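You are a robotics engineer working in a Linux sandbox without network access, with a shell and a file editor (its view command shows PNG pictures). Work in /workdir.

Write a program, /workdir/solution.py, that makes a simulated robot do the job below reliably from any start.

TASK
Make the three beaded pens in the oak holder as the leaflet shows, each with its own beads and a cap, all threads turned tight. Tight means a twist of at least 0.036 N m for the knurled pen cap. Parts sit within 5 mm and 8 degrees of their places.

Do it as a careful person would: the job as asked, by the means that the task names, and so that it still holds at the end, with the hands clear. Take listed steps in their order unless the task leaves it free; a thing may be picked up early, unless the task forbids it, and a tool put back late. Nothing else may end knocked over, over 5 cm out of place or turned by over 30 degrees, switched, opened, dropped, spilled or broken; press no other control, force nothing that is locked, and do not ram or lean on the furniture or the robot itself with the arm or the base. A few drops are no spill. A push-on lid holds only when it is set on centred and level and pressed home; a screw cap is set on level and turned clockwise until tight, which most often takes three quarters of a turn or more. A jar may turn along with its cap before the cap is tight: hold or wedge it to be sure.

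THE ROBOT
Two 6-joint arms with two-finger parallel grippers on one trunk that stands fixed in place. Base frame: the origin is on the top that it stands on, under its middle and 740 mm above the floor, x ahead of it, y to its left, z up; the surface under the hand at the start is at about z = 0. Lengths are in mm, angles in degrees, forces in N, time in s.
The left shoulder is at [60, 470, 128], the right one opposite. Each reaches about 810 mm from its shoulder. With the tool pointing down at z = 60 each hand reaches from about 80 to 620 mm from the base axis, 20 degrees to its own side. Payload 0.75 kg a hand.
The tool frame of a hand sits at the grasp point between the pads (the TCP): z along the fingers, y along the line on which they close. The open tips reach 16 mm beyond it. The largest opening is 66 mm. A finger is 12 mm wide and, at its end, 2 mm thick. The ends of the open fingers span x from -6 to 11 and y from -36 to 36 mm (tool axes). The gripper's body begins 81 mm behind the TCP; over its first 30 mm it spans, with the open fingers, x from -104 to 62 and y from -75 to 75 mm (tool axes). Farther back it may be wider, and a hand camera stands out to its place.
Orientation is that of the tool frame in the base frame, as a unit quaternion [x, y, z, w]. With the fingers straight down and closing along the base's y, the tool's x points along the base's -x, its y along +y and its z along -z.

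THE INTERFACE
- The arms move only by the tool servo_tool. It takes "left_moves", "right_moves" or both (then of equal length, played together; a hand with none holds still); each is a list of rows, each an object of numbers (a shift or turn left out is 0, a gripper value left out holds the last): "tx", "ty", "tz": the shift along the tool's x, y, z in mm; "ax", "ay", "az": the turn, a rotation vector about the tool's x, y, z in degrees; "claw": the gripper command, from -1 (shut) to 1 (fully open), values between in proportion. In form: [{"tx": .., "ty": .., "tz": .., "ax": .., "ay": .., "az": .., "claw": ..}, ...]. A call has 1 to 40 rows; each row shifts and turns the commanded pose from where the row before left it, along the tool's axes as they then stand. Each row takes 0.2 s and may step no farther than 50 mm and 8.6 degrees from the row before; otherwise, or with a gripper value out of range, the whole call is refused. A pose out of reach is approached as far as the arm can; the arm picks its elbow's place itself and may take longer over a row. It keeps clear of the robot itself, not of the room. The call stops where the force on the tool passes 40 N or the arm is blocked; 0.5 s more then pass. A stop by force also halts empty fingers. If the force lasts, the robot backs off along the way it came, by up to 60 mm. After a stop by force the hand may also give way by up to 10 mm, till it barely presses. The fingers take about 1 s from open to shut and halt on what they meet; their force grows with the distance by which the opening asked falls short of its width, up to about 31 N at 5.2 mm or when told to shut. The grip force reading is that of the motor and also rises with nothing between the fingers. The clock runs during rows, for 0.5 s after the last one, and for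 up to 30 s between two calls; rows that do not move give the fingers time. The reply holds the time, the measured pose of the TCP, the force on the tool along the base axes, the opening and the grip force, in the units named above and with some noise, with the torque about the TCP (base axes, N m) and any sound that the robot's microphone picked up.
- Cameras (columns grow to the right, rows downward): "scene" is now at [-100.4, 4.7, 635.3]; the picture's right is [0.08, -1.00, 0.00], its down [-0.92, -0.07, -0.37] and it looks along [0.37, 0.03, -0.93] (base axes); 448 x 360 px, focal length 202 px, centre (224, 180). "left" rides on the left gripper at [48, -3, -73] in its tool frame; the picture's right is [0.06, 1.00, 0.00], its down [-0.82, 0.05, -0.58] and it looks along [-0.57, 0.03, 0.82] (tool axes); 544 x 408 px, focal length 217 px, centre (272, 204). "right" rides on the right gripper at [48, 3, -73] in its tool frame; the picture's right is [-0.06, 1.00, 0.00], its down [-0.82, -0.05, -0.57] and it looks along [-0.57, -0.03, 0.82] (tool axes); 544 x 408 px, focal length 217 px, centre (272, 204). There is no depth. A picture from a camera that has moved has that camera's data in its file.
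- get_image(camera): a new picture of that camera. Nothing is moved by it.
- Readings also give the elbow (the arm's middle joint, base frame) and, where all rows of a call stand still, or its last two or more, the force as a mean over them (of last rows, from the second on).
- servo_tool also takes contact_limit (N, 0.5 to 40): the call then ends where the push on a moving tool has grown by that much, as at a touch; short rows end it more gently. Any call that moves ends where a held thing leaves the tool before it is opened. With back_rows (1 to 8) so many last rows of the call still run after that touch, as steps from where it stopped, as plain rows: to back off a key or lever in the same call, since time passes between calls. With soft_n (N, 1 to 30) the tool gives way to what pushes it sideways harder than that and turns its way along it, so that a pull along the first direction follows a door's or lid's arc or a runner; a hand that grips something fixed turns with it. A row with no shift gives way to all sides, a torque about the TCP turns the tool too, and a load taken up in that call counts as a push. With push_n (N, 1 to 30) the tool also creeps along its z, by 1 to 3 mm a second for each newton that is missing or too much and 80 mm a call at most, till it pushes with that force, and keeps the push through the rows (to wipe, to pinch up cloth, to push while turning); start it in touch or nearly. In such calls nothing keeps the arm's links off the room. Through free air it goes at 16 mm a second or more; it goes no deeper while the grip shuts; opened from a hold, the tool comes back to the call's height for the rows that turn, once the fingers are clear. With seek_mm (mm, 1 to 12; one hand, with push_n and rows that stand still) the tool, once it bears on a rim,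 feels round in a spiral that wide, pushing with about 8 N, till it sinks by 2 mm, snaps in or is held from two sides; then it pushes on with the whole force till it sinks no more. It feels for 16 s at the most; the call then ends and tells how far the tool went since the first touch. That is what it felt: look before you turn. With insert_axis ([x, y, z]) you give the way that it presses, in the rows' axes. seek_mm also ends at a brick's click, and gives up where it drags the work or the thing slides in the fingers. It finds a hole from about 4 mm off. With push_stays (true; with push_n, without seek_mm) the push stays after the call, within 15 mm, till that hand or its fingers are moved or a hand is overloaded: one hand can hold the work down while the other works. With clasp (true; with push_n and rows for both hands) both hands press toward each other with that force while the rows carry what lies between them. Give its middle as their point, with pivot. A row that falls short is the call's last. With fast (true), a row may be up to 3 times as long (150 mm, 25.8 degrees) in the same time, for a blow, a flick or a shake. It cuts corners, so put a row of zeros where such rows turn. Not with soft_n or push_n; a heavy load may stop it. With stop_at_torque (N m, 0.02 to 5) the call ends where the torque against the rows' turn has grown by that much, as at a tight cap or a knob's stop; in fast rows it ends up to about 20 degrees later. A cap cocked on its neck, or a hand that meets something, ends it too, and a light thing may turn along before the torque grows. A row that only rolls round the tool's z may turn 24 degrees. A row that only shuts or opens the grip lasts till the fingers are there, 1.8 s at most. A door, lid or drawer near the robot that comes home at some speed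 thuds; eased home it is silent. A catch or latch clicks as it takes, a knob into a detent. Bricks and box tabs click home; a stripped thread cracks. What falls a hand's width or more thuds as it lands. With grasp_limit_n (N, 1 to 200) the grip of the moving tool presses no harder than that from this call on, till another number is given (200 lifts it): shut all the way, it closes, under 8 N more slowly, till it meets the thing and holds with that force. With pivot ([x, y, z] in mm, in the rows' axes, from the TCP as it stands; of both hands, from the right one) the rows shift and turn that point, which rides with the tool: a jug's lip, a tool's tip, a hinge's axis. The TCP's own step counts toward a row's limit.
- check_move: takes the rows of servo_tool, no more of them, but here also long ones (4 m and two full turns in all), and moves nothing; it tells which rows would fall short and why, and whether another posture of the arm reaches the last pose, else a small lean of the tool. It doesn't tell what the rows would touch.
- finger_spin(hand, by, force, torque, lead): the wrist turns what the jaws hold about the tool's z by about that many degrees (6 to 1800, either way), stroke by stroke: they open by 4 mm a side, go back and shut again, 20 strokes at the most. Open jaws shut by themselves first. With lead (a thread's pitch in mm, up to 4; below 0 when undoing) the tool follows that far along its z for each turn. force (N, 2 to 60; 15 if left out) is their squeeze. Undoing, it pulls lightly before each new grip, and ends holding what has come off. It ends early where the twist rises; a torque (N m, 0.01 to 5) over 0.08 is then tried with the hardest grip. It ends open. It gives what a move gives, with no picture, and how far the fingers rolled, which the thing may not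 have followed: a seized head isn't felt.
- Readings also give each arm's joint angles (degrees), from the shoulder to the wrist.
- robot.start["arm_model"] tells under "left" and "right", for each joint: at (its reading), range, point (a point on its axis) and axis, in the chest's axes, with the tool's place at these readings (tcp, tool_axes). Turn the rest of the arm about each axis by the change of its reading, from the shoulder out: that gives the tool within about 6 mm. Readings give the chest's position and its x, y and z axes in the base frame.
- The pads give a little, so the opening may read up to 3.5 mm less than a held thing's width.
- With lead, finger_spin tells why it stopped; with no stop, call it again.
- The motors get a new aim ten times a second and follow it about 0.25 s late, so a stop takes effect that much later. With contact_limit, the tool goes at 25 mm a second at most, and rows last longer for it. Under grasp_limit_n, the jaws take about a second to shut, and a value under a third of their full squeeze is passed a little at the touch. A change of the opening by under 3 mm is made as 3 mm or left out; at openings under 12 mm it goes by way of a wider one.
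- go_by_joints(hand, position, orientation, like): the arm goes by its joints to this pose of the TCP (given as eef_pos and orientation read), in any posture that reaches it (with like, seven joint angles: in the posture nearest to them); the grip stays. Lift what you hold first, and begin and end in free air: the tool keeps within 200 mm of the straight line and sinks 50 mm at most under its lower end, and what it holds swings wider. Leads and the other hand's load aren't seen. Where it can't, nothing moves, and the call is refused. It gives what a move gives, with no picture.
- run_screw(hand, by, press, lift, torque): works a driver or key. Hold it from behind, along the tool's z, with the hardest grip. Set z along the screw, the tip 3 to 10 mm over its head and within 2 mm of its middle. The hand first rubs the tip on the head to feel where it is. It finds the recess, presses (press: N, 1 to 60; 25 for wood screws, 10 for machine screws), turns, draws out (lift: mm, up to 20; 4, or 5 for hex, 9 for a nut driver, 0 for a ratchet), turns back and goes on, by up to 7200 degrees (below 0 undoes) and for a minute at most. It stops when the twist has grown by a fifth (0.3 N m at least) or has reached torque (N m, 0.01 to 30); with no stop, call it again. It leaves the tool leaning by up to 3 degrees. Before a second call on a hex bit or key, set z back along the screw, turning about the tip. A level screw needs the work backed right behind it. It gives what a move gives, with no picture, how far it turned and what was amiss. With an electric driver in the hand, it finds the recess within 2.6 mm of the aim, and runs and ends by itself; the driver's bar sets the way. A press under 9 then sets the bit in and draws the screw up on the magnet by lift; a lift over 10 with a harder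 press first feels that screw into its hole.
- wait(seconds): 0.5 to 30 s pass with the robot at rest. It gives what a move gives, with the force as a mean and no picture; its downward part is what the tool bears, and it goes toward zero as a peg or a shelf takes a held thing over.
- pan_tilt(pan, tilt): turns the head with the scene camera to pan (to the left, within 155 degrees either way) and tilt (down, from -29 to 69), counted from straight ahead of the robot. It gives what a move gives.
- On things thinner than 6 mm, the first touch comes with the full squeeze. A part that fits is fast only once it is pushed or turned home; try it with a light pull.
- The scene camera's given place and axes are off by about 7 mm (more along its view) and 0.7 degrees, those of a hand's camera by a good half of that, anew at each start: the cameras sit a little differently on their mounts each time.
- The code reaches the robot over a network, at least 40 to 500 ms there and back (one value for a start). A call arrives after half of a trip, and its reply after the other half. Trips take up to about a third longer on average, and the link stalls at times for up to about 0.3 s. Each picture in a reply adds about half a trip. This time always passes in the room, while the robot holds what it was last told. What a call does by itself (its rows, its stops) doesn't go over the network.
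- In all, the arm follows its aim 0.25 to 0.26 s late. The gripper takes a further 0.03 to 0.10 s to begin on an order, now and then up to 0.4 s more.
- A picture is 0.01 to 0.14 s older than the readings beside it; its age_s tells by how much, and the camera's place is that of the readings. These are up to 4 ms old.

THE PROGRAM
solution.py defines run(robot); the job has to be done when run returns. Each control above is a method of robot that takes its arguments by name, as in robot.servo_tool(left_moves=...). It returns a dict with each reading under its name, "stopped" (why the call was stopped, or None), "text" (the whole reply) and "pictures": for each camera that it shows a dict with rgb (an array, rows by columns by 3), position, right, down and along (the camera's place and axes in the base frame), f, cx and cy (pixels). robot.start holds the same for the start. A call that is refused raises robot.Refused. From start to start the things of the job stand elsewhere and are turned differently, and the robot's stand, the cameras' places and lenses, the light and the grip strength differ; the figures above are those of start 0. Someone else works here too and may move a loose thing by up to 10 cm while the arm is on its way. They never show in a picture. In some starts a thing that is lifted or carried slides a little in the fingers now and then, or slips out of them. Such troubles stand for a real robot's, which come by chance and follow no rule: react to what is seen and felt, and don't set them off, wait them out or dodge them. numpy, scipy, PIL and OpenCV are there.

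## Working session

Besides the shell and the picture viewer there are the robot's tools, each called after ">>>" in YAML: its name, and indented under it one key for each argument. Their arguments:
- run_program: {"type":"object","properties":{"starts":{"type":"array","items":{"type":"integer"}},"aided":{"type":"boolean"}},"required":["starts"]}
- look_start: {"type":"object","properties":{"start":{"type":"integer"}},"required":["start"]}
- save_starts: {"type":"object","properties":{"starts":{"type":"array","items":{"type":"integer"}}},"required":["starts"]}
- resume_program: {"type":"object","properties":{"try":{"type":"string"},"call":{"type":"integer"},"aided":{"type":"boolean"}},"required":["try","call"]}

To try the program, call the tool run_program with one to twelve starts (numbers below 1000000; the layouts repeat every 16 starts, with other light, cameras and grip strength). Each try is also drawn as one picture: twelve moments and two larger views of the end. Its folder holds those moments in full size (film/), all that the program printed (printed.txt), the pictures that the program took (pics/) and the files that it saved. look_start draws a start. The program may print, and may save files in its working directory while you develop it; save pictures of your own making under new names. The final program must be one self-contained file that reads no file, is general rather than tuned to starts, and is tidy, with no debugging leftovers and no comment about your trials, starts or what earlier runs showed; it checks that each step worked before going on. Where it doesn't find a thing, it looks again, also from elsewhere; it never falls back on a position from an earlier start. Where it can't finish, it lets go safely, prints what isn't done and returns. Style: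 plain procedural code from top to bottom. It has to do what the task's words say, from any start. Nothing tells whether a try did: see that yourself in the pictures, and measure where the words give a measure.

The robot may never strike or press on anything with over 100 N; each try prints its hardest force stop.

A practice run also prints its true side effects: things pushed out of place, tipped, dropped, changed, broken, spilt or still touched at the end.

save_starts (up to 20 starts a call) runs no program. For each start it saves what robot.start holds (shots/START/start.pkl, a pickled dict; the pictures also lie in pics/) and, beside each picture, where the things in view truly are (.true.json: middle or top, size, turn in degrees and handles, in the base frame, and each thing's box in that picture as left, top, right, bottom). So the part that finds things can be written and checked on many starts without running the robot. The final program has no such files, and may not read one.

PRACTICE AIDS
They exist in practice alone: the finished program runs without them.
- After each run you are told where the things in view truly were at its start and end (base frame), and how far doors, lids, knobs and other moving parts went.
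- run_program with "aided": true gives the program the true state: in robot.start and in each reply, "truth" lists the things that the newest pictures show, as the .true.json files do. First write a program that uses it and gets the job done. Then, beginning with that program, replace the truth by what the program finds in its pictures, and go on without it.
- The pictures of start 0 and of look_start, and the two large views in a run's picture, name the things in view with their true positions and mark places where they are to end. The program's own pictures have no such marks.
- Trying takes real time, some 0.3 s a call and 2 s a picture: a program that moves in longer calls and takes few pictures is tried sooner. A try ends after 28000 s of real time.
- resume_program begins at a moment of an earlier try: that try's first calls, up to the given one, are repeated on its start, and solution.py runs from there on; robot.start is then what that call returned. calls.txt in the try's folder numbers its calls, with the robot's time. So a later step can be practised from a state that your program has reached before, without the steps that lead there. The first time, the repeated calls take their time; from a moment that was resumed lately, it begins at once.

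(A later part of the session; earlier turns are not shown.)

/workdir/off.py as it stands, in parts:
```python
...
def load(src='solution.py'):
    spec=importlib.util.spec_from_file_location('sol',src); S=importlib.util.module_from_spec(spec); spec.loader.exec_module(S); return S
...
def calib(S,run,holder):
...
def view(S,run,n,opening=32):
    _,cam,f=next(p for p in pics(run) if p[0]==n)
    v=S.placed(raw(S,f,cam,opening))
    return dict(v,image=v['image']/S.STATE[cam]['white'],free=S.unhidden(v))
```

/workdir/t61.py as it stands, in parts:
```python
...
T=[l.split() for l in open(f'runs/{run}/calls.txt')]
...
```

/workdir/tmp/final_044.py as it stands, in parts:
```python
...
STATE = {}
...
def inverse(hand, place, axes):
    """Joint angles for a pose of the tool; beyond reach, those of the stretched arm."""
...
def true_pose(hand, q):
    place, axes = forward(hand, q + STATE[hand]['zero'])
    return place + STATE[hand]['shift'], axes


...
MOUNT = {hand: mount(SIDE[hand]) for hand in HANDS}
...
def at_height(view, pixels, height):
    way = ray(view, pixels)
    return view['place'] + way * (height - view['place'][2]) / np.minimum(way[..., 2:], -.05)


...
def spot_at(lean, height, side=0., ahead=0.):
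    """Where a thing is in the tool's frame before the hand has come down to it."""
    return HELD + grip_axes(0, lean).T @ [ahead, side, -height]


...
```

>>> run_program:
  starts: [60,61,62,63,64,65,66,67,68,69,70,74]

```text
start 60: the program ran to its end; ended at 3408 s after 1718 calls; force stops 0; side effects: none; picture: runs/044_start60/film.png
truly, at the start (base frame, mm): oak pen holder middle [327.0, 53.0, 23.0], turned -23.0 degrees; pink pen blank middle [386.0, 276.0, 82.0], turned -88.0 degrees; purple round bead middle [308.0, -86.0, 16.0], turned 43.0 degrees; white cube bead middle [494.0, -224.0, 8.0], turned 92.0 degrees; orange faceted bead middle [141.0, -302.0, 8.0], turned 165.0 degrees; teal pen blank middle [381.0, 396.0, 82.0], turned -88.0 degrees; yellow cube bead middle [382.0, -217.0, 16.0], turned -170.0 degrees; red faceted bead middle [214.0, -325.0, 8.0], turned -93.0 degrees; black round bead middle [530.0, -171.0, 8.0], turned -55.0 degrees; purple pen blank middle [384.0, 336.0, 82.0], turned -88.0 degrees; green faceted bead middle [167.0, -100.0, 8.0], turned 48.0 degrees; pink round bead middle [325.0, -185.0, 16.0], turned -85.0 degrees; blue cube bead middle [218.0, -89.0, 16.0], turned -56.0 degrees; knurled pen cap middle [217.0, 356.0, 16.0], turned -130.0 degrees; knurled pen cap middle [221.0, 409.0, 16.0], turned -56.0 degrees; brown round bead middle [345.0, -152.0, 16.0], turned -90.0 degrees
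truly, at the end (base frame, mm): oak pen holder middle [328.0, 53.0, 23.0], turned -23.0 degrees; blue cube bead middle [383.0, 30.0, 130.0], turned 101.0 degrees; pen blank board middle [323.0, 334.0, 23.0], turned -87.0 degrees; yellow tie-dyed t-shirt middle [306.0, 621.0, 34.0], its own corners (two of the hem, then the upper outer ends) [[385.0, 629.0, 2.0], [314.0, 618.0, 1.0], [257.0, 719.0, 1.0], [360.0, 545.0, 1.0]], the middle of its top edge [218.0, 645.0, 8.0], 20% lying open; brown round bead middle [275.0, -207.0, 16.0], turned -90.0 degrees; brown round bead middle [415.0, -207.0, 16.0], turned -90.0 degrees; bead board middle [345.0, -180.0, 7.0], turned -90.0 degrees; brown round bead middle [345.0, -152.0, 16.0], turned -90.0 degrees
left hand has no way to [245. 480.   8.]
the left hand has no way to [245. 480.   8.]
the left hand has no way to [245. 480.   8.]
the left hand has no way to [245. 480.   8.]
the left hand has no way to [245. 480.   8.]
no cap part was found
the left hand has no way to [245. 481.   8.]
the left hand has no way to [245. 481.   8.]
the left hand has no way to [245. 481.   8.]
the left hand has no way to [245. 481.   8.]
the left hand has no way to [245. 480.   8.]
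the left hand has no way to [244. 481.   8.]
the left hand has no way to [245. 481.   8.]
the left hand has no way to [245. 481.   8.]
the left hand has no proper hold of its part
no cap part was found
the left hand has no way to [244. 481.   8.]
the left hand has no way to [245. 481.   8.]
the left hand has no way to [245. 480.   8.]
the left hand has no way to [245. 481.   8.]
the left hand has no way to [245. 481.   8.]
the left hand has no way to [245. 480.   8.]
the left hand has no way to [245. 481.   8.]
the left hand has no way to [245. 480.   8.]
the left hand has no proper hold of its part
no cap part was found
the left hand has no way to [245. 481.   8.]
the left hand has no way to [245. 481.   8.]
the left hand has no way to [245. 481.   8.]
the left hand has no way to [244. 481.   8.]
the left hand has no way to [245. 481.   8.]
the left hand has no way to [244. 481.   8.]
the left hand has no way to [245. 481.   8.]
the left hand has no way to [244. 481.   8.]
the left hand has no proper hold of its part
no cap part was found
the left hand has no way to [245. 481.   8.]
the left hand has no way to [245. 481.   8.]
the left hand has no way to [245. 480.   8.]
the left hand has no way to [244. 481.   8.]
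the left hand has no way to [245. 481.   8.]
the left hand has no way to [244. 480.   8.]
the left hand has no way to [245. 481.   8.]
the left hand has no way to [244. 480.   8.]
no cap part was found
the left hand has no way to [244. 481.   8.]
the left hand has no way to [245. 481.   8.]
the left hand has no way to [245. 481.   8.]
the left hand has no way to [245. 481.   8.]
the left hand has no way to [245. 481.   8.]
the left hand has no way to [245. 480.   8.]
the left hand has no way to [245. 481.   8.]
the left hand has no way to [245. 481.   8.]
the left hand gets no view of [409. 546.  12.]
the left hand gets no view of [ 89. 372.  12.]
the left hand gets no view of [122. 390.  12.]
no cap part was found
Stopped: six tries have failed. Not done: cap tight on the purple pen.

start 61: the program ran to its end; ended at 3126 s after 1483 calls; force stops 0; side effects: none; picture: runs/044_start61/film.png
truly, at the start (base frame, mm): oak pen holder middle [383.0, 60.0, 23.0], turned -36.0 degrees; pink pen blank middle [405.0, 220.0, 82.0], turned -90.0 degrees; purple round bead middle [448.0, -83.0, 9.0], turned 18.0 degrees; orange faceted bead middle [177.0, -347.0, 8.0], turned -53.0 degrees; teal pen blank middle [405.0, 340.0, 82.0], turned -90.0 degrees; yellow cube bead middle [338.0, -107.0, 8.0], turned -7.0 degrees; red faceted bead middle [178.0, -307.0, 8.0], turned -166.0 degrees; black round bead middle [364.0, -262.0, 16.0], turned -118.0 degrees; purple pen blank middle [405.0, 280.0, 82.0], turned -90.0 degrees; green faceted bead middle [235.0, -360.0, 8.0], turned -153.0 degrees; pink round bead middle [397.0, -375.0, 8.0], turned -81.0 degrees; blue cube bead middle [461.0, -275.0, 16.0], turned 140.0 degrees; knurled pen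 cap middle [220.0, 204.0, 16.0], turned 123.0 degrees; knurled pen cap middle [250.0, 290.0, 16.0], turned -71.0 degrees; brown round bead middle [345.0, -203.0, 16.0], turned -90.0 degrees; bead board middle [345.0, -230.0, 7.0], turned -90.0 degrees
truly, at the end (base frame, mm): oak pen holder middle [383.0, 61.0, 23.0], turned -36.0 degrees; pink pen blank middle [334.0, 95.0, 74.0], turned 9.0 degrees; yellow cube bead middle [382.0, 60.0, 98.0], turned -178.0 degrees; red faceted bead middle [382.0, 59.0, 114.0], turned -121.0 degrees; black round bead middle [382.0, 59.0, 130.0], turned -109.0 degrees; green faceted bead middle [432.0, 25.0, 98.0], turned -54.0 degrees; pink round bead middle [433.0, 25.0, 114.0], turned -123.0 degrees; blue cube bead middle [433.0, 25.0, 130.0], turned -10.0 degrees; knurled pen cap middle [432.0, 25.0, 146.0], turned 119.0 degrees; knurled pen cap middle [382.0, 58.0, 146.0], turned -81.0 degrees; yellow tie-dyed t-shirt middle [306.0, 571.0, 34.0], its own corners (two of the hem, then the upper outer ends) [[386.0, 579.0, 2.0], [314.0, 568.0, 1.0], [257.0, 669.0, 1.0], [361.0, 495.0, 1.0]], the middle of its top edge [218.0, 595.0, 8.0], 20% lying open; pen blank board middle [344.0, 280.0, 23.0], turned -90.0 degrees; brown round bead middle [275.0, -258.0, 16.0], turned -90.0 degrees; brown round bead middle [415.0, -258.0, 16.0], turned -90.0 degrees; bead board middle [345.0, -230.0, 7.0], turned -90.0 degrees; brown round bead middle [345.0, -203.0, 16.0], turned -90.0 degrees
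the left arm was stopped: stopped in row 21 (left hand): the held thing left the tool; the commanded pose is now the measured one
All three pens are beaded, and their caps are tight.

start 62: the program ran to its end; ended at 1782 s after 955 calls; force stops 0; side effects: none; picture: runs/044_start62/film.png
truly, at the start (base frame, mm): oak pen holder middle [261.0, 51.0, 23.0], turned -45.0 degrees; pink pen blank middle [416.0, 243.0, 82.0], turned -86.0 degrees; white cube bead middle [442.0, -193.0, 16.0], turned -126.0 degrees; orange faceted bead middle [275.0, -147.0, 16.0], turned -90.0 degrees; teal pen blank middle [407.0, 362.0, 82.0], turned -86.0 degrees; black round bead middle [376.0, -151.0, 16.0], turned 44.0 degrees; purple pen blank middle [411.0, 302.0, 82.0], turned -86.0 degrees; pink round bead middle [368.0, -286.0, 16.0], turned 60.0 degrees; blue cube bead middle [307.0, -245.0, 16.0], turned 26.0 degrees; knurled pen cap middle [247.0, 287.0, 16.0], turned -180.0 degrees; knurled pen cap middle [231.0, 204.0, 16.0], turned 35.0 degrees; knurled pen cap middle [279.0, 384.0, 16.0], turned -169.0 degrees; brown round bead middle [345.0, -202.0, 16.0], turned -90.0 degrees; bead board middle [345.0, -230.0, 7.0], turned -90.0 degrees; pen blank board middle [351.0, 298.0, 23.0], turned -86.0 degrees; brown round bead middle [275.0, -257.0, 16.0], turned -90.0 degrees
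truly, at the end (base frame, mm): oak pen holder middle [260.0, 50.0, 23.0], turned -46.0 degrees; pink pen blank middle [218.0, 93.0, 74.0], turned 80.0 degrees; purple round bead middle [219.0, 93.0, 98.0], turned 163.0 degrees; white cube bead middle [218.0, 93.0, 114.0], turned -137.0 degrees; orange faceted bead middle [218.0, 93.0, 130.0], turned 131.0 degrees; teal pen blank middle [260.0, 50.0, 74.0], turned 120.0 degrees; yellow cube bead middle [260.0, 50.0, 98.0], turned 40.0 degrees; red faceted bead middle [260.0, 50.0, 114.0], turned -52.0 degrees; black round bead middle [259.0, 50.0, 130.0], turned -43.0 degrees; purple pen blank middle [302.0, 8.0, 74.0], turned -124.0 degrees; green faceted bead middle [302.0, 9.0, 98.0], turned -92.0 degrees; pink round bead middle [302.0, 9.0, 114.0], turned 166.0 degrees; blue cube bead middle [302.0, 9.0, 130.0], turned -105.0 degrees; knurled pen cap middle [218.0, 93.0, 146.0], turned -3.0 degrees; knurled pen cap middle [260.0, 50.0, 146.0], turned -127.0 degrees; knurled pen cap middle [303.0, 10.0, 146.0], turned -175.0 degrees
All three pens are beaded, and their caps are tight.

start 63: the program ran to its end; ended at 2067 s after 1074 calls; force stops 0; side effects: none; picture: runs/044_start63/film.png
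truly, at the start (base frame, mm): oak pen holder middle [403.0, 31.0, 23.0], turned -10.0 degrees; pink pen blank middle [405.0, 270.0, 82.0], turned -90.0 degrees; purple round bead middle [310.0, -225.0, 16.0], turned -57.0 degrees; white cube bead middle [470.0, -187.0, 16.0], turned -129.0 degrees; teal pen blank middle [405.0, 390.0, 82.0], turned -90.0 degrees; red faceted bead middle [159.0, -328.0, 8.0], turned -36.0 degrees; black round bead middle [506.0, -93.0, 8.0], turned 80.0 degrees; purple pen blank middle [405.0, 330.0, 82.0], turned -90.0 degrees; green faceted bead middle [274.0, -323.0, 8.0], turned -35.0 degrees; pink round bead middle [258.0, -76.0, 16.0], turned 179.0 degrees; blue cube bead middle [307.0, -83.0, 16.0], turned -109.0 degrees; knurled pen cap middle [230.0, 375.0, 16.0], turned -51.0 degrees; knurled pen cap middle [259.0, 423.0, 16.0], turned 116.0 degrees; brown round bead middle [345.0, -152.0, 16.0], turned -90.0 degrees; bead board middle [345.0, -180.0, 7.0], turned -90.0 degrees; brown round bead middle [275.0, -207.0, 16.0], turned -90.0 degrees
truly, at the end (base frame, mm): oak pen holder middle [402.0, 32.0, 23.0], turned -9.0 degrees; pink pen blank middle [342.0, 41.0, 74.0], turned 163.0 degrees; purple round bead middle [343.0, 41.0, 98.0], turned -60.0 degrees; white cube bead middle [343.0, 41.0, 114.0], turned 49.0 degrees; orange faceted bead middle [342.0, 41.0, 130.0], turned -163.0 degrees; teal pen blank middle [401.0, 33.0, 74.0], turned 72.0 degrees; yellow cube bead middle [401.0, 33.0, 98.0], turned 108.0 degrees; red faceted bead middle [401.0, 34.0, 114.0], turned -14.0 degrees; black round bead middle [401.0, 34.0, 130.0], turned -1.0 degrees; green faceted bead middle [462.0, 24.0, 98.0], turned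 172.0 degrees; pink round bead middle [461.0, 24.0, 114.0], turned -12.0 degrees; blue cube bead middle [461.0, 25.0, 130.0], turned 42.0 degrees; knurled pen cap middle [342.0, 41.0, 146.0], turned 139.0 degrees; knurled pen cap middle [461.0, 25.0, 146.0], turned 152.0 degrees; knurled pen cap middle [400.0, 34.0, 146.0], turned 75.0 degrees; pen blank board middle [344.0, 330.0, 23.0], turned -90.0 degrees
the orange part is no longer there
All three pens are beaded, and their caps are tight.

start 64: the program ran to its end; ended at 2265 s after 1226 calls; force stops 0; side effects: none; picture: runs/044_start64/film.png
truly, at the start (base frame, mm): oak pen holder middle [284.0, -17.0, 23.0], turned -175.0 degrees; pink pen blank middle [363.0, 225.0, 82.0], turned -94.0 degrees; purple round bead middle [323.0, -270.0, 16.0], turned 143.0 degrees; white cube bead middle [396.0, -215.0, 16.0], turned -116.0 degrees; teal pen blank middle [370.0, 345.0, 82.0], turned -94.0 degrees; yellow cube bead middle [422.0, -310.0, 16.0], turned -155.0 degrees; black round bead middle [377.0, -176.0, 16.0], turned -142.0 degrees; purple pen blank middle [367.0, 285.0, 82.0], turned -94.0 degrees; pink round bead middle [258.0, -182.0, 16.0], turned 67.0 degrees; blue cube bead middle [264.0, -127.0, 16.0], turned 49.0 degrees; knurled pen cap middle [228.0, 398.0, 16.0], turned -172.0 degrees; knurled pen cap middle [223.0, 330.0, 16.0], turned 172.0 degrees; brown round bead middle [305.0, -196.0, 16.0], turned -90.0 degrees; bead board middle [305.0, -224.0, 7.0], turned -90.0 degrees; brown round bead middle [375.0, -252.0, 16.0], turned -90.0 degrees; brown round bead middle [235.0, -251.0, 16.0], turned -90.0 degrees
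truly, at the end (base frame, mm): oak pen holder middle [286.0, -21.0, 23.0], turned -173.0 degrees; white cube bead middle [345.0, -12.0, 114.0], turned -136.0 degrees; orange faceted bead middle [345.0, -12.0, 130.0], turned -69.0 degrees; purple pen blank middle [227.0, -29.0, 74.0], turned -33.0 degrees; green faceted bead middle [228.0, -30.0, 98.0], turned 180.0 degrees; pink round bead middle [228.0, -29.0, 114.0], turned -75.0 degrees; blue cube bead middle [228.0, -30.0, 130.0], turned 34.0 degrees; knurled pen cap middle [228.0, -29.0, 146.0], turned -111.0 degrees; yellow tie-dyed t-shirt middle [256.0, 571.0, 34.0], its own corners (two of the hem, then the upper outer ends) [[336.0, 579.0, 2.0], [264.0, 568.0, 1.0], [207.0, 669.0, 1.0], [311.0, 495.0, 1.0]], the middle of its top edge [168.0, 595.0, 8.0], 20% lying open; pen blank board middle [306.0, 289.0, 23.0], turned -94.0 degrees; brown round bead middle [376.0, -254.0, 16.0], turned -90.0 degrees; bead board middle [306.0, -227.0, 7.0], turned -90.0 degrees; brown round bead middle [306.0, -199.0, 16.0], turned -90.0 degrees
no pink part was found
the right hand has no proper hold of its part
All three pens are beaded, and their caps are tight.

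start 65: the program ran to its end; ended at 2298 s after 1114 calls; force stops 0; side effects: none; picture: runs/044_start65/film.png
truly, at the start (base frame, mm): oak pen holder middle [346.0, 15.0, 23.0], turned 55.0 degrees; pink pen blank middle [375.0, 210.0, 82.0], turned -94.0 degrees; purple round bead middle [263.0, -190.0, 16.0], turned 166.0 degrees; white cube bead middle [429.0, -154.0, 16.0], turned -153.0 degrees; teal pen blank middle [383.0, 329.0, 82.0], turned -94.0 degrees; yellow cube bead middle [414.0, -241.0, 16.0], turned -12.0 degrees; red faceted bead middle [198.0, -307.0, 16.0], turned -158.0 degrees; black round bead middle [367.0, -127.0, 16.0], turned -100.0 degrees; purple pen blank middle [379.0, 270.0, 82.0], turned -94.0 degrees; pink round bead middle [283.0, -281.0, 16.0], turned 62.0 degrees; blue cube bead middle [415.0, -281.0, 16.0], turned 12.0 degrees; brown round bead middle [301.0, -203.0, 16.0], turned -89.0 degrees; bead board middle [301.0, -230.0, 7.0], turned -89.0 degrees; brown round bead middle [372.0, -256.0, 16.0], turned -89.0 degrees; brown round bead middle [232.0, -259.0, 16.0], turned -89.0 degrees; pen blank board middle [319.0, 273.0, 23.0], turned -94.0 degrees
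truly, at the end (base frame, mm): oak pen holder middle [347.0, 17.0, 23.0], turned 55.0 degrees; pink pen blank middle [312.0, -31.0, 74.0], turned -174.0 degrees; teal pen blank middle [347.0, 17.0, 74.0], turned -50.0 degrees; yellow cube bead middle [348.0, 18.0, 98.0], turned 7.0 degrees; red faceted bead middle [348.0, 17.0, 114.0], turned -54.0 degrees; black round bead middle [348.0, 17.0, 130.0], turned -152.0 degrees; green faceted bead middle [383.0, 65.0, 98.0], turned -44.0 degrees; pink round bead middle [383.0, 65.0, 114.0], turned 169.0 degrees; blue cube bead middle [384.0, 65.0, 130.0], turned 101.0 degrees; knurled pen cap middle [348.0, 17.0, 146.0], turned 58.0 degrees; knurled pen cap middle [383.0, 64.0, 146.0], turned -172.0 degrees; yellow tie-dyed t-shirt middle [256.0, 571.0, 34.0], its own corners (two of the hem, then the upper outer ends) [[335.0, 579.0, 2.0], [264.0, 568.0, 1.0], [207.0, 669.0, 1.0], [310.0, 495.0, 1.0]], the middle of its top edge [168.0, 595.0, 8.0], 20% lying open; pen blank board middle [319.0, 275.0, 23.0], turned -94.0 degrees; brown round bead middle [373.0, -256.0, 16.0], turned -89.0 degrees; brown round bead middle [233.0, -259.0, 16.0], turned -89.0 degrees; bead board middle [302.0, -230.0, 7.0], turned -89.0 degrees
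no purple part was found
All three pens are beaded, and their caps are tight.

start 66: the program ran to its end; ended at 2306 s after 1083 calls; force stops 0; side effects: none; picture: runs/044_start66/film.png
truly, at the start (base frame, mm): oak pen holder middle [271.0, -31.0, 23.0], turned 177.0 degrees; pink pen blank middle [417.0, 193.0, 82.0], turned -88.0 degrees; purple round bead middle [343.0, -153.0, 8.0], turned 42.0 degrees; white cube bead middle [454.0, -275.0, 16.0], turned -60.0 degrees; orange faceted bead middle [253.0, -262.0, 16.0], turned 1.0 degrees; teal pen blank middle [413.0, 313.0, 82.0], turned -88.0 degrees; yellow cube bead middle [206.0, -182.0, 8.0], turned 177.0 degrees; red faceted bead middle [159.0, -359.0, 8.0], turned 107.0 degrees; black round bead middle [449.0, -180.0, 16.0], turned -155.0 degrees; purple pen blank middle [415.0, 253.0, 82.0], turned -88.0 degrees; green faceted bead middle [219.0, -235.0, 16.0], turned -164.0 degrees; pink round bead middle [321.0, -328.0, 16.0], turned -54.0 degrees; blue cube bead middle [392.0, -224.0, 16.0], turned -49.0 degrees; knurled pen cap middle [254.0, 242.0, 16.0], turned 16.0 degrees; knurled pen cap middle [258.0, 178.0, 16.0], turned -34.0 degrees; brown round bead middle [345.0, -252.0, 16.0], turned -90.0 degrees
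truly, at the end (base frame, mm): oak pen holder middle [271.0, -30.0, 23.0], turned 177.0 degrees; purple pen blank middle [211.0, -28.0, 74.0], turned -133.0 degrees; green faceted bead middle [210.0, -28.0, 98.0], turned 66.0 degrees; pink round bead middle [210.0, -28.0, 114.0], turned 95.0 degrees; blue cube bead middle [209.0, -28.0, 130.0], turned -37.0 degrees; knurled pen cap middle [273.0, -30.0, 146.0], turned -115.0 degrees; knurled pen cap middle [210.0, -29.0, 146.0], turned -56.0 degrees; yellow tie-dyed t-shirt middle [306.0, 521.0, 34.0], its own corners (two of the hem, then the upper outer ends) [[386.0, 529.0, 2.0], [314.0, 518.0, 1.0], [257.0, 619.0, 1.0], [361.0, 445.0, 1.0]], the middle of its top edge [218.0, 545.0, 8.0], 20% lying open; brown round bead middle [276.0, -310.0, 16.0], turned -89.0 degrees; brown round bead middle [416.0, -309.0, 16.0], turned -89.0 degrees; bead board middle [346.0, -282.0, 7.0], turned -89.0 degrees; brown round bead middle [346.0, -255.0, 16.0], turned -89.0 degrees; pen blank board middle [355.0, 251.0, 23.0], turned -88.0 degrees
no purple part was found
All three pens are beaded, and their caps are tight.

start 67: the program ran to its end; ended at 2155 s after 1100 calls; force stops 0; side effects: none; picture: runs/044_start67/film.png
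truly, at the start (base frame, mm): oak pen holder middle [321.0, 45.0, 23.0], turned 169.0 degrees; pink pen blank middle [360.0, 243.0, 82.0], turned -84.0 degrees; purple round bead middle [242.0, -133.0, 16.0], turned -162.0 degrees; white cube bead middle [248.0, -314.0, 16.0], turned 16.0 degrees; teal pen blank middle [348.0, 362.0, 82.0], turned -84.0 degrees; yellow cube bead middle [411.0, -265.0, 16.0], turned 22.0 degrees; black round bead middle [376.0, -121.0, 16.0], turned -15.0 degrees; purple pen blank middle [354.0, 302.0, 82.0], turned -84.0 degrees; pink round bead middle [296.0, -349.0, 8.0], turned 165.0 degrees; blue cube bead middle [392.0, -208.0, 16.0], turned 12.0 degrees; knurled pen cap middle [200.0, 325.0, 16.0], turned -137.0 degrees; knurled pen cap middle [199.0, 212.0, 16.0], turned -149.0 degrees; brown round bead middle [279.0, -184.0, 16.0], turned -84.0 degrees; brown round bead middle [354.0, -232.0, 16.0], turned -84.0 degrees; bead board middle [282.0, -211.0, 7.0], turned -84.0 degrees; brown round bead middle [215.0, -246.0, 16.0], turned -84.0 degrees
truly, at the end (base frame, mm): oak pen holder middle [322.0, 46.0, 23.0], turned 169.0 degrees; pink pen blank middle [381.0, 35.0, 74.0], turned -22.0 degrees; purple round bead middle [381.0, 35.0, 98.0], turned -25.0 degrees; white cube bead middle [381.0, 35.0, 114.0], turned 106.0 degrees; orange faceted bead middle [381.0, 35.0, 130.0], turned 168.0 degrees; teal pen blank middle [322.0, 46.0, 74.0], turned -77.0 degrees; yellow cube bead middle [322.0, 45.0, 98.0], turned -18.0 degrees; red faceted bead middle [322.0, 45.0, 114.0], turned 80.0 degrees; black round bead middle [322.0, 45.0, 130.0], turned -142.0 degrees; purple pen blank middle [263.0, 58.0, 74.0], turned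 113.0 degrees; green faceted bead middle [263.0, 58.0, 98.0], turned -17.0 degrees; pink round bead middle [263.0, 58.0, 114.0], turned 43.0 degrees; blue cube bead middle [263.0, 58.0, 130.0], turned -22.0 degrees; knurled pen cap middle [322.0, 46.0, 146.0], turned 60.0 degrees; knurled pen cap middle [263.0, 58.0, 146.0], turned -169.0 degrees; knurled pen cap middle [381.0, 35.0, 146.0], turned 143.0 degrees
the left arm was stopped: out of reach
All three pens are beaded, and their caps are tight.

start 68: the program ran to its end; ended at 2780 s after 1215 calls; force stops 0; side effects: none; picture: runs/044_start68/film.png
truly, at the start (base frame, mm): oak pen holder middle [380.0, 21.0, 23.0], turned 155.0 degrees; pink pen blank middle [422.0, 208.0, 82.0], turned -88.0 degrees; purple round bead middle [407.0, -222.0, 16.0], turned -78.0 degrees; white cube bead middle [451.0, -255.0, 16.0], turned 59.0 degrees; orange faceted bead middle [233.0, -278.0, 16.0], turned 1.0 degrees; teal pen blank middle [418.0, 328.0, 82.0], turned -88.0 degrees; yellow cube bead middle [456.0, -174.0, 16.0], turned -64.0 degrees; red faceted bead middle [221.0, -184.0, 16.0], turned -34.0 degrees; black round bead middle [505.0, -141.0, 8.0], turned 76.0 degrees; purple pen blank middle [420.0, 268.0, 82.0], turned -88.0 degrees; green faceted bead middle [219.0, -231.0, 16.0], turned 148.0 degrees; pink round bead middle [315.0, -314.0, 16.0], turned 46.0 degrees; knurled pen cap middle [255.0, 305.0, 16.0], turned 176.0 degrees; brown round bead middle [345.0, -202.0, 16.0], turned -90.0 degrees; brown round bead middle [275.0, -257.0, 16.0], turned -90.0 degrees; bead board middle [345.0, -230.0, 7.0], turned -90.0 degrees
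truly, at the end (base frame, mm): oak pen holder middle [381.0, 21.0, 23.0], turned 156.0 degrees; purple round bead middle [435.0, -3.0, 98.0], turned -120.0 degrees; white cube bead middle [434.0, -2.0, 114.0], turned 12.0 degrees; orange faceted bead middle [434.0, -2.0, 130.0], turned -42.0 degrees; teal pen blank middle [381.0, 20.0, 74.0], turned 49.0 degrees; yellow cube bead middle [382.0, 20.0, 98.0], turned -87.0 degrees; red faceted bead middle [382.0, 21.0, 114.0], turned -110.0 degrees; black round bead middle [382.0, 20.0, 130.0], turned 78.0 degrees; green faceted bead middle [325.0, 46.0, 98.0], turned -150.0 degrees; pink round bead middle [325.0, 47.0, 114.0], turned -4.0 degrees; blue cube bead middle [325.0, 47.0, 130.0], turned -67.0 degrees; knurled pen cap middle [381.0, 20.0, 146.0], turned -125.0 degrees; knurled pen cap middle [325.0, 47.0, 146.0], turned 178.0 degrees; knurled pen cap middle [435.0, -2.0, 146.0], turned 48.0 degrees; yellow tie-dyed t-shirt middle [306.0, 571.0, 34.0], its own corners (two of the hem, then the upper outer ends) [[385.0, 579.0, 2.0], [314.0, 568.0, 1.0], [257.0, 669.0, 1.0], [360.0, 495.0, 1.0]], the middle of its top edge [218.0, 595.0, 8.0], 20% lying open; pen blank board middle [360.0, 266.0, 23.0], turned -88.0 degrees
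the left hand has no proper hold of its part
All three pens are beaded, and their caps are tight.

start 69: the program ran to its end; ended at 2104 s after 1102 calls; force stops 0; side effects: none; picture: runs/044_start69/film.png
truly, at the start (base frame, mm): oak pen holder middle [333.0, -11.0, 23.0], turned -41.0 degrees; pink pen blank middle [423.0, 175.0, 82.0], turned -91.0 degrees; purple round bead middle [397.0, -200.0, 16.0], turned -137.0 degrees; white cube bead middle [303.0, -215.0, 16.0], turned -114.0 degrees; orange faceted bead middle [240.0, -365.0, 16.0], turned 80.0 degrees; teal pen blank middle [425.0, 295.0, 82.0], turned -91.0 degrees; yellow cube bead middle [483.0, -247.0, 8.0], turned 152.0 degrees; red faceted bead middle [201.0, -434.0, 8.0], turned 83.0 degrees; black round bead middle [380.0, -295.0, 16.0], turned -123.0 degrees; purple pen blank middle [424.0, 235.0, 82.0], turned -91.0 degrees; pink round bead middle [261.0, -132.0, 8.0], turned -12.0 degrees; blue cube bead middle [469.0, -306.0, 16.0], turned 167.0 degrees; knurled pen cap middle [269.0, 157.0, 16.0], turned -144.0 degrees; knurled pen cap middle [244.0, 265.0, 16.0], turned -156.0 degrees; pen blank board middle [364.0, 236.0, 23.0], turned -91.0 degrees; brown round bead middle [345.0, -253.0, 16.0], turned -90.0 degrees
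truly, at the end (base frame, mm): oak pen holder middle [333.0, -13.0, 23.0], turned -42.0 degrees; pink pen blank middle [288.0, 27.0, 74.0], turned 12.0 degrees; purple round bead middle [289.0, 27.0, 98.0], turned 149.0 degrees; white cube bead middle [289.0, 27.0, 114.0], turned 22.0 degrees; orange faceted bead middle [289.0, 27.0, 130.0], turned 170.0 degrees; yellow cube bead middle [332.0, -13.0, 98.0], turned 59.0 degrees; red faceted bead middle [332.0, -13.0, 114.0], turned -142.0 degrees; black round bead middle [332.0, -13.0, 130.0], turned -10.0 degrees; purple pen blank middle [378.0, -52.0, 74.0], turned 31.0 degrees; green faceted bead middle [378.0, -51.0, 98.0], turned 17.0 degrees; pink round bead middle [377.0, -51.0, 114.0], turned -112.0 degrees; blue cube bead middle [377.0, -51.0, 130.0], turned 160.0 degrees; knurled pen cap middle [289.0, 27.0, 146.0], turned 104.0 degrees; knurled pen cap middle [377.0, -51.0, 146.0], turned 125.0 degrees; yellow tie-dyed t-shirt middle [306.0, 521.0, 34.0], its own corners (two of the hem, then the upper outer ends) [[386.0, 529.0, 2.0], [314.0, 518.0, 1.0], [257.0, 619.0, 1.0], [361.0, 445.0, 1.0]], the middle of its top edge [218.0, 545.0, 8.0], 20% lying open; brown round bead middle [272.0, -312.0, 16.0], turned -89.0 degrees
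the left hand gets no view of [108. 382.  12.]
the right hand gets no view of [ 109. -556.   12.]
no black part was found
All three pens are beaded, and their caps are tight.

start 70: the program ran to its end; ended at 1176 s after 613 calls; force stops 0; side effects: none; picture: runs/044_start70/film.png
truly, at the start (base frame, mm): oak pen holder middle [370.0, -7.0, 23.0], turned 61.0 degrees; pink pen blank middle [405.0, 170.0, 82.0], turned -90.0 degrees; purple round bead middle [431.0, -232.0, 16.0], turned -55.0 degrees; white cube bead middle [302.0, -212.0, 16.0], turned 147.0 degrees; orange faceted bead middle [172.0, -268.0, 8.0], turned -25.0 degrees; teal pen blank middle [405.0, 290.0, 82.0], turned -90.0 degrees; red faceted bead middle [194.0, -384.0, 9.0], turned -85.0 degrees; black round bead middle [464.0, -270.0, 16.0], turned 28.0 degrees; purple pen blank middle [405.0, 230.0, 82.0], turned -90.0 degrees; green faceted bead middle [184.0, -220.0, 8.0], turned 94.0 degrees; blue cube bead middle [385.0, -151.0, 8.0], turned -34.0 degrees; knurled pen cap middle [246.0, 306.0, 16.0], turned 118.0 degrees; knurled pen cap middle [211.0, 348.0, 8.0], turned 74.0 degrees; pen blank board middle [345.0, 230.0, 23.0], turned -90.0 degrees; brown round bead middle [345.0, -252.0, 16.0], turned -90.0 degrees; bead board middle [345.0, -280.0, 7.0], turned -90.0 degrees
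truly, at the end (base frame, mm): oak pen holder middle [370.0, -7.0, 23.0], turned 61.0 degrees; white cube bead middle [341.0, -59.0, 114.0], turned 160.0 degrees; orange faceted bead middle [172.0, -268.0, 8.0], turned -25.0 degrees; teal pen blank middle [370.0, -6.0, 74.0], turned -91.0 degrees; black round bead middle [464.0, -270.0, 16.0], turned 27.0 degrees; purple pen blank middle [399.0, 46.0, 74.0], turned -129.0 degrees; green faceted bead middle [399.0, 46.0, 98.0], turned 150.0 degrees; blue cube bead middle [385.0, -151.0, 8.0], turned -34.0 degrees; knurled pen cap middle [177.0, 304.0, 7.0], turned -77.0 degrees; knurled pen cap middle [245.0, 306.0, 16.0], turned 118.0 degrees; knurled pen cap middle [211.0, 348.0, 8.0], turned 74.0 degrees; yellow tie-dyed t-shirt middle [306.0, 521.0, 34.0], its own corners (two of the hem, then the upper outer ends) [[386.0, 529.0, 2.0], [314.0, 518.0, 1.0], [257.0, 619.0, 1.0], [361.0, 445.0, 1.0]], the middle of its top edge [218.0, 545.0, 8.0], 20% lying open; brown round bead middle [275.0, -307.0, 16.0], turned -90.0 degrees; brown round bead middle [415.0, -308.0, 16.0], turned -90.0 degrees; bead board middle [345.0, -280.0, 7.0], turned -90.0 degrees; brown round bead middle [345.0, -252.0, 16.0], turned -90.0 degrees
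the right hand has no way to [ 193. -383.    7.]
the right hand has no way to [ 193. -383.    7.]
no red part was found
no red part was found
no red part was found
no red part was found
no red part was found
no red part was found
Stopped: six tries have failed. Not done: red bead onto the teal pen; pink bead onto the purple pen; orange bead onto the pink pen; black bead onto the teal pen; blue bead onto the purple pen; cap tight on the pink pen; cap tight on the teal pen; cap tight on the purple pen.

start 74: the program ran to its end; ended at 2419 s after 1141 calls; force stops 0; side effects: none; picture: runs/044_start74/film.png
truly, at the start (base frame, mm): oak pen holder middle [258.0, 94.0, 23.0], turned -139.0 degrees; pink pen blank middle [375.0, 295.0, 82.0], turned -90.0 degrees; purple round bead middle [295.0, -208.0, 16.0], turned -90.0 degrees; white cube bead middle [420.0, -192.0, 16.0], turned 130.0 degrees; orange faceted bead middle [169.0, -219.0, 16.0], turned 136.0 degrees; teal pen blank middle [375.0, 415.0, 82.0], turned -90.0 degrees; yellow cube bead middle [267.0, -267.0, 16.0], turned 103.0 degrees; black round bead middle [270.0, -113.0, 16.0], turned 163.0 degrees; purple pen blank middle [375.0, 355.0, 82.0], turned -90.0 degrees; green faceted bead middle [187.0, -123.0, 16.0], turned 106.0 degrees; pink round bead middle [358.0, -300.0, 8.0], turned -138.0 degrees; blue cube bead middle [401.0, -146.0, 16.0], turned 29.0 degrees; pen blank board middle [315.0, 355.0, 23.0], turned -90.0 degrees; brown round bead middle [295.0, -153.0, 16.0], turned -90.0 degrees; beaded pen leaflet middle [568.0, 80.0, 133.0], turned -91.0 degrees; bead board middle [295.0, -180.0, 7.0], turned -90.0 degrees
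truly, at the end (base frame, mm): oak pen holder middle [259.0, 94.0, 23.0], turned -138.0 degrees; pink pen blank middle [304.0, 134.0, 74.0], turned -62.0 degrees; purple round bead middle [305.0, 134.0, 98.0], turned 146.0 degrees; white cube bead middle [305.0, 134.0, 114.0], turned 169.0 degrees; orange faceted bead middle [305.0, 134.0, 130.0], turned 167.0 degrees; teal pen blank middle [258.0, 93.0, 74.0], turned 124.0 degrees; yellow cube bead middle [258.0, 93.0, 98.0], turned 76.0 degrees; red faceted bead middle [258.0, 93.0, 114.0], turned 15.0 degrees; black round bead middle [258.0, 93.0, 130.0], turned -74.0 degrees; purple pen blank middle [214.0, 54.0, 74.0], turned 129.0 degrees; green faceted bead middle [215.0, 53.0, 98.0], turned -64.0 degrees; pink round bead middle [215.0, 53.0, 114.0], turned 84.0 degrees; blue cube bead middle [214.0, 53.0, 130.0], turned 45.0 degrees; knurled pen cap middle [214.0, 54.0, 146.0], turned -132.0 degrees; knurled pen cap middle [304.0, 134.0, 146.0], turned -116.0 degrees; pen blank board middle [314.0, 355.0, 23.0], turned -90.0 degrees
the black part is no longer there
the left hand gets no view of [ 96. 375.  12.]
the right hand has no proper hold of its part
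no black part was found
All three pens are beaded, and their caps are tight.
```

```bash
cd /workdir; cat runs/044_start70/printed.txt | head; head -12 runs/044_start60/printed.txt; cat t61.py; cat off.py
```

```text
the right hand has no way to [ 193. -383.    7.]
the right hand has no way to [ 193. -383.    7.]
no red part was found
no red part was found
no red part was found
no red part was found
no red part was found
no red part was found
Stopped: six tries have failed. Not done: red bead onto the teal pen; pink bead onto the purple pen; orange bead onto the pink pen; black bead onto the teal pen; blue bead onto the purple pen; cap tight on the pink pen; cap tight on the teal pen; cap tight on the purple pen.
the left hand has no way to [245. 480.   8.]
the left hand has no way to [245. 480.   8.]
the left hand has no way to [245. 481.   8.]
the left hand has no way to [245. 480.   8.]
the left hand has no way to [245. 480.   8.]
the left hand has no way to [245. 480.   8.]
the left hand has no way to [245. 480.   8.]
the left hand has no way to [245. 480.   8.]
no cap part was found
the left hand has no way to [245. 481.   8.]
the left hand has no way to [245. 481.   8.]
the left hand has no way to [245. 481.   8.]
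import sys
from off import *
run=sys.argv[1]
# time of each picture, from the get_image calls
T=[l.split() for l in open(f'runs/{run}/calls.txt')]
gi=[(int(t[0]),float(t[1])) for t in T if t[3].startswith('get_image')]
P=[p for p in pics(run) if p[0]>0]
print(len(gi),len(P))
last=None
for (c,t),(n,cam,f) in zip(gi,P[-len(gi):]):
    if float(sys.argv[2])<t<float(sys.argv[3]):
        if last and t-last>15: print('\n  gap',round(t-last))
        print(f'{n}{cam[0]}@{t:.0f}',end=' '); last=t
"""Offline replay of pictures of a final (log-less) run."""
import glob, json, importlib.util, pickle, os, numpy as np, cv2
from PIL import Image
def load(src='solution.py'):
    spec=importlib.util.spec_from_file_location('sol',src); S=importlib.util.module_from_spec(spec); spec.loader.exec_module(S); return S
def pics(run):
    fs=sorted(glob.glob(f'runs/{run}/pics/*.json'),key=lambda f:int(os.path.basename(f).split('_')[0]))
    return [(int(os.path.basename(f).split('_')[0]),os.path.basename(f)[:-5].split('_')[1],f) for f in fs if not f.endswith('.true.json')]
def raw(S,f,cam,opening):
    p=json.load(open(f)); p['rgb']=np.array(Image.open(f[:-5]+'.png').convert('RGB'))
    axes=S.Rotation.from_matrix(np.transpose([p['right'],p['down'],p['along']])).as_matrix()
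    v=dict(image=p['rgb'].astype(np.float32),place=np.array(p['position'],float),axes=axes,focus=p['f'],centre=np.array([p['cx'],p['cy']])-.5)
    if cam!='scene':
        ta=axes@S.MOUNT[cam][1].T
        v.update(hand=cam,opening=opening,reading=(v['place']-ta@S.MOUNT[cam][0],ta))
    return v
def calib(S,run,holder):
    S.STATE.update(blocks={},parts={},failed=[],done={},strokes={},busy=None,chance=np.random.default_rng(0))
    for h in S.HANDS: S.STATE[h]=dict(zero=np.zeros(6),shift=np.zeros(3),load=np.zeros((0,3)),origin=None)
    c=f'tmp/cal_{run}.pkl'
    if os.path.exists(c):
        st=pickle.load(open(c,'rb')); S.STATE.update(st); return
    P=[p for p in pics(run) if p[0]>0 and p[1]!='scene'][:18]
    hd,rest,count=S.adjust([raw(S,f,cam,66) for n,cam,f in P],np.array(holder,float))
    print('calib',hd.round(1),round(rest,2),round(count))
    S.note_holder(hd)
    pickle.dump({k:S.STATE[k] for k in ('left','right','holder')},open(c,'wb'))
def view(S,run,n,opening=32):
    _,cam,f=next(p for p in pics(run) if p[0]==n)
    v=S.placed(raw(S,f,cam,opening))
    return dict(v,image=v['image']/S.STATE[cam]['white'],free=S.unhidden(v))
```

View /workdir/runs/044_start70/film.png

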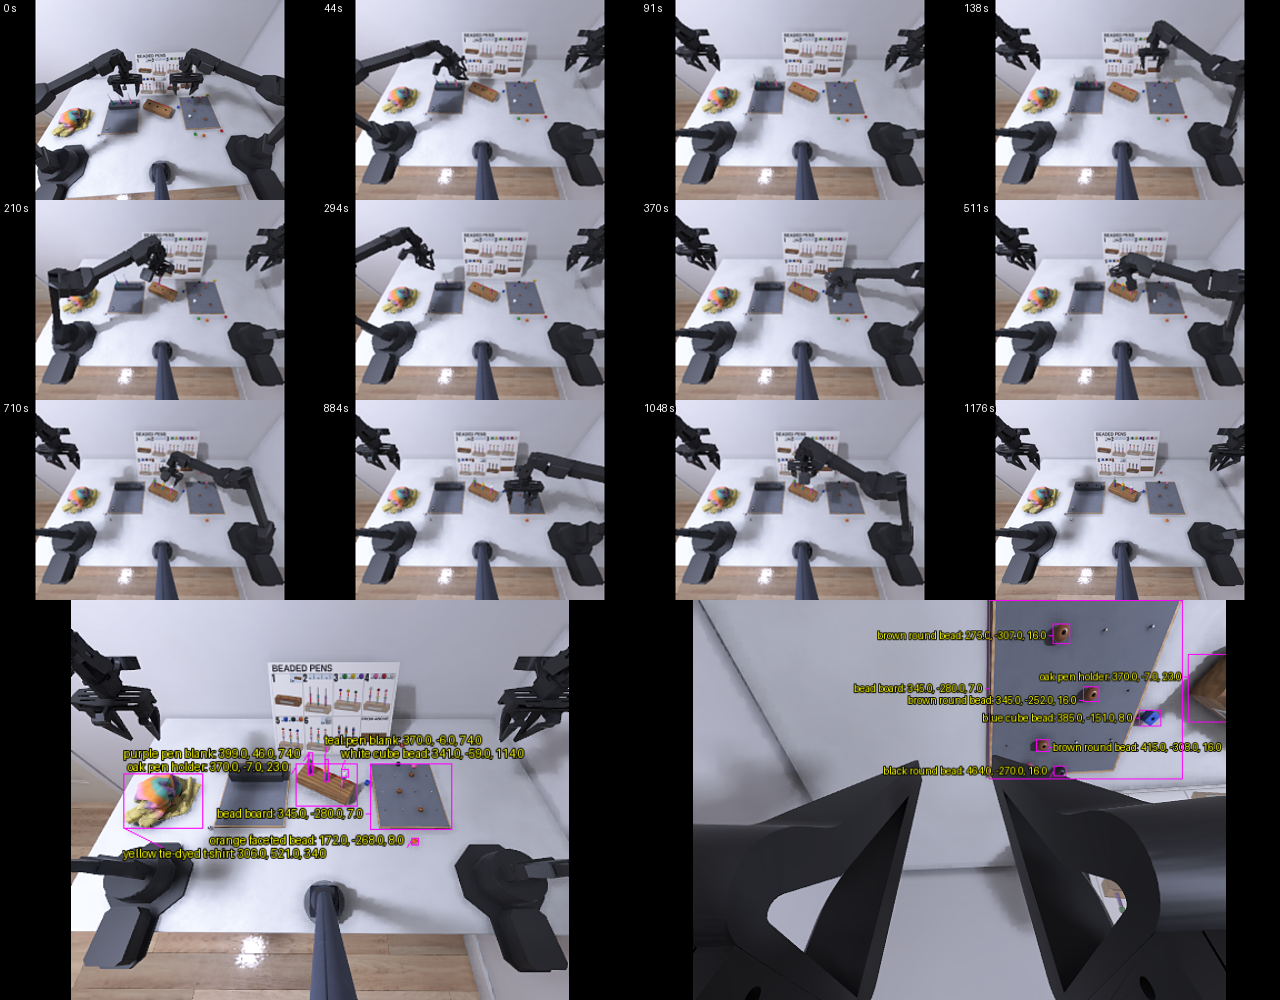

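```bash
cd /workdir && python t61.py 044_start70 545 760; echo; awk '$2>575 && $2<690' runs/044_start70/calls.txt | cut -c1-110 | awk '{print $1,$2,$4}' | cut -c1-40 | tr '\n' ';' | cut -c1-2500; cat mont.py | head -30
```

```text
219 219
357r@558 359r@559 361r@561 365r@570 367r@572 369r@573 371r@579 
  gap 21
382r@600 384r@601 386r@603 389r@610 391r@611 393r@613 397l@626 399l@628 402l@636 404l@638 406l@640 408l@648 410l@650 412l@652 416r@660 418r@662 420r@664 423r@672 425r@675 427r@682 429r@684 431r@686 434r@695 
  gap 15
438r@710 440r@712 442r@714 445r@720 447r@722 449r@724 453l@737 455l@739 457l@742 460l@750 462l@753 
329 578.9 servo_tool;330 579.1 get_image;331 581.2 servo_tool;332 582.7 servo_tool;333 583.9 servo_tool;334 592.7 servo_tool;335 593.7 servo_tool;336 595.5 servo_tool;337 597.0 servo_tool;338 598.2 servo_tool;339 599.6 servo_tool;340 599.7 get_image;341 601.2 servo_tool;342 601.4 get_image;343 602.7 servo_tool;344 602.8 get_image;345 604.1 go_by_joints;346 609.6 servo_tool;347 609.8 get_image;348 611.1 servo_tool;349 611.2 get_image;350 613.0 servo_tool;351 613.1 get_image;352 621.5 servo_tool;353 622.4 go_by_joints;354 625.7 servo_tool;355 625.9 get_image;356 627.9 servo_tool;357 628.0 get_image;358 635.8 servo_tool;359 635.9 get_image;360 637.7 servo_tool;361 637.8 get_image;362 640.4 servo_tool;363 640.5 get_image;364 647.8 servo_tool;365 647.9 get_image;366 649.9 servo_tool;367 650.0 get_image;368 652.4 servo_tool;369 652.5 get_image;370 655.2 servo_tool;371 656.2 go_by_joints;372 659.7 servo_tool;373 659.9 get_image;374 661.7 servo_tool;375 661.8 get_image;376 664.0 servo_tool;377 664.1 get_image;378 671.9 servo_tool;379 672.1 get_image;380 674.9 servo_tool;381 675.0 get_image;382 682.2 servo_tool;383 682.3 get_image;384 684.3 servo_tool;385 684.5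 get_image;386 686.4 servo_tool;387 686.5 get_image;388 687.4 go_by_joints;
import sys, cv2, numpy as np
def mont(files, out, cols, scale=1.0, rot=False, crop=None, label=True):
    ims=[]
    for f in files:
        im=cv2.imread(f) if isinstance(f,str) else f
        if crop: im=im[crop[1]:crop[3],crop[0]:crop[2]]
        if rot: im=im[::-1,::-1].copy()
        if scale!=1: im=cv2.resize(im,None,fx=scale,fy=scale,interpolation=cv2.INTER_CUBIC)
        if label and isinstance(f,str): cv2.putText(im,'/'.join(f.split('/')[-3:]).replace('/pics','')[-34:],(2,12),0,0.45,(0,255,255),1)
        ims.append(im)
    h=max(i.shape[0] for i in ims); w=max(i.shape[1] for i in ims)
    rows=(len(ims)+cols-1)//cols
    M=np.zeros((rows*h,cols*w,3),np.uint8)
    for k,i in enumerate(ims):
        M[k//cols*h:k//cols*h+i.shape[0],k%cols*w:k%cols*w+i.shape[1]]=i
    cv2.imwrite(out,M)
if __name__=='__main__':
    import argparse
    a=argparse.ArgumentParser(); a.add_argument('files',nargs='+'); a.add_argument('-o',default='tmp/m.png'); a.add_argument('-c',type=int,default=3); a.add_argument('-s',type=float,default=1); a.add_argument('-r',action='store_true'); a.add_argument('-k',type=int,nargs=4)
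    a=a.parse_args(); mont(a.files,a.o,a.c,a.s,a.r,a.k)
```

```bash
cd /workdir && P=runs/044_start70/pics; python mont.py $P/{357,361,365,369,371,382,384,386}_right.png -c 4 -s .75 -r
```

```text
(no output)
```

View /workdir/tmp/m.png

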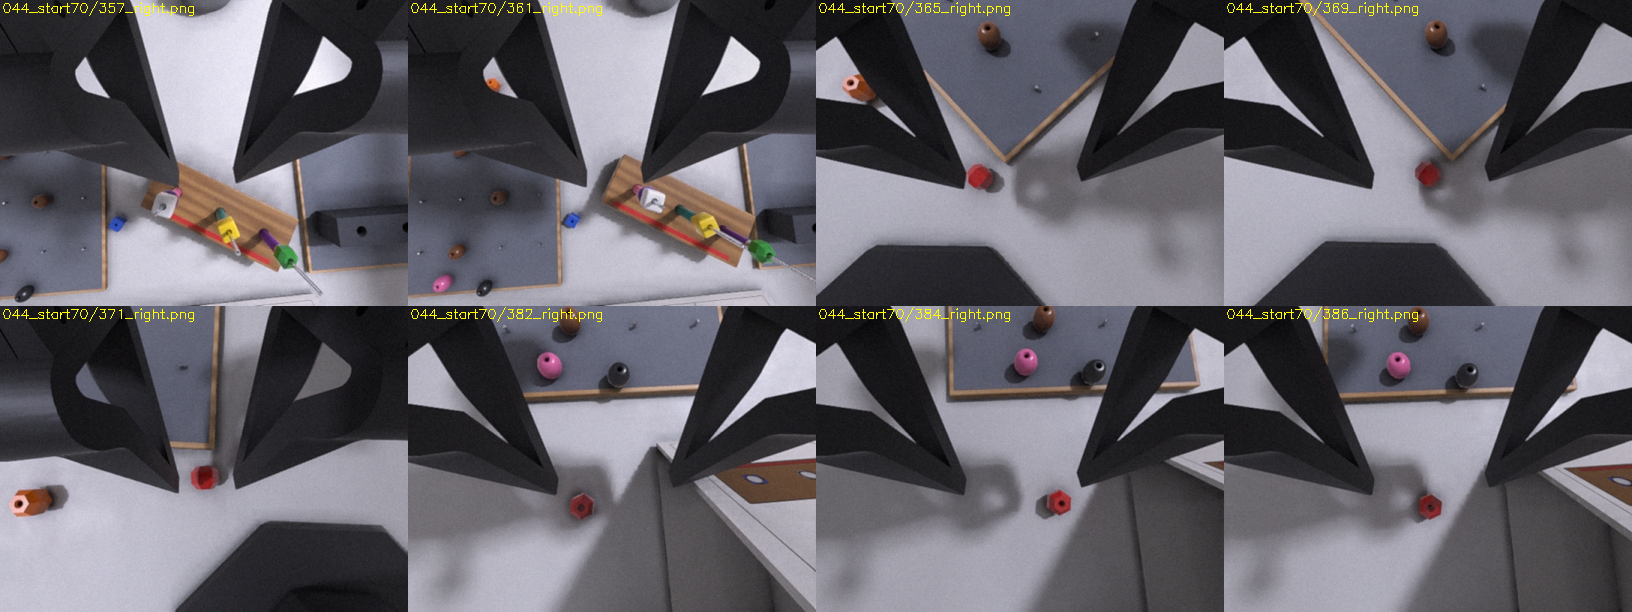

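```bash
cd /workdir && cat > t72.py <<'E'
import off,numpy as np
np.set_printoptions(precision=1,suppress=True)
S=off.load('tmp/final_044.py'); run='044_start70'
off.calib(S,run,[370,-7,61])
vs=[off.view(S,run,n,66) for n in (382,384,386)]
print('bead',S.at_height(vs[2],[543-275,407-267],8))
p,a=S.true_pose('right',S.inverse('right',vs[2]['place']-vs[2]['axes']@S.MOUNT['right'][1].T@S.STATE['right']['eye'],vs[2]['axes']@S.MOUNT['right'][1].T)-S.STATE['right']['zero'])
print('aimed',p+a@S.spot_at(29,32))
E
python t72.py; python t61.py 044_start60 1500 2300 | cut -c1-900
```

```text
calib [371.5  -5.2  61. ] 0.48 125
bead [ 567.  -305.2    8. ]
aimed [ 544.7 -304.7   16. ]
582 582
879r@1725 881r@1727 883r@1729 887r@1743 889r@1745 891r@1747 895l@1758 897l@1760 899l@1762 901l@1767 904l@1769 906l@1770 908l@1776 910l@1777 912l@1779 914l@1785 916l@1787 918l@1788 920l@1794 922l@1795 924l@1797 926l@1802 928l@1804 930l@1806 932l@1811 934l@1813 936l@1814 938l@1820 940l@1822 942l@1823 945l@1830 947l@1833 949l@1834 952l@1839 954l@1841 956l@1843 960l@1855 962l@1856 964l@1858 968l@1867 970l@1869 972l@1871 975l@1880 977l@1882 979l@1884 982l@1889 984l@1892 986l@1900 988l@1902 990l@1905 992l@1913 994l@1916 996l@1918 1000r@1926 1002r@1929 1004r@1931 1006r@1940 1008r@1943 1010r@1950 1012r@1953 1014r@1956 1018l@1964 1022l@1978 1024l@1980 1026l@1982 1029l@1991 1031l@1992 1033l@1994 1035l@2000 1037l@2001 1039l@2003 1041l@2009 1043l@2010 1045l@2012 1047l@2018 1049l@2019 1051l@2021 1053l@2026 1055l@2028 1057l@2030 1059l@2036 1061l@2037 1063l@2039 1065l@2045 1067l@2046 1069l@2048 1071l@2
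  gap 15
1110r@2137 1112r@2139 1114r@2141 1117r@2149 1119r@2152 1121r@2154 
  gap 20
1126l@2174 1128l@2176 1130l@2178 1132l@2181 1142l@2196 1144l@2198 1146l@2200 1150l@2214 1152l@2216 1154l@2218 1157l@2223 1159l@2226 1161l@2228 1163l@2236 1165l@2240 1167l@2247 1169l@2250 1171l@2252 1175r@2264 1177r@2267 1179r@2270 1181r@2272 1183r@2275 1185r@2283 1187r@2286 1189r@2288 1193l@2297 
```

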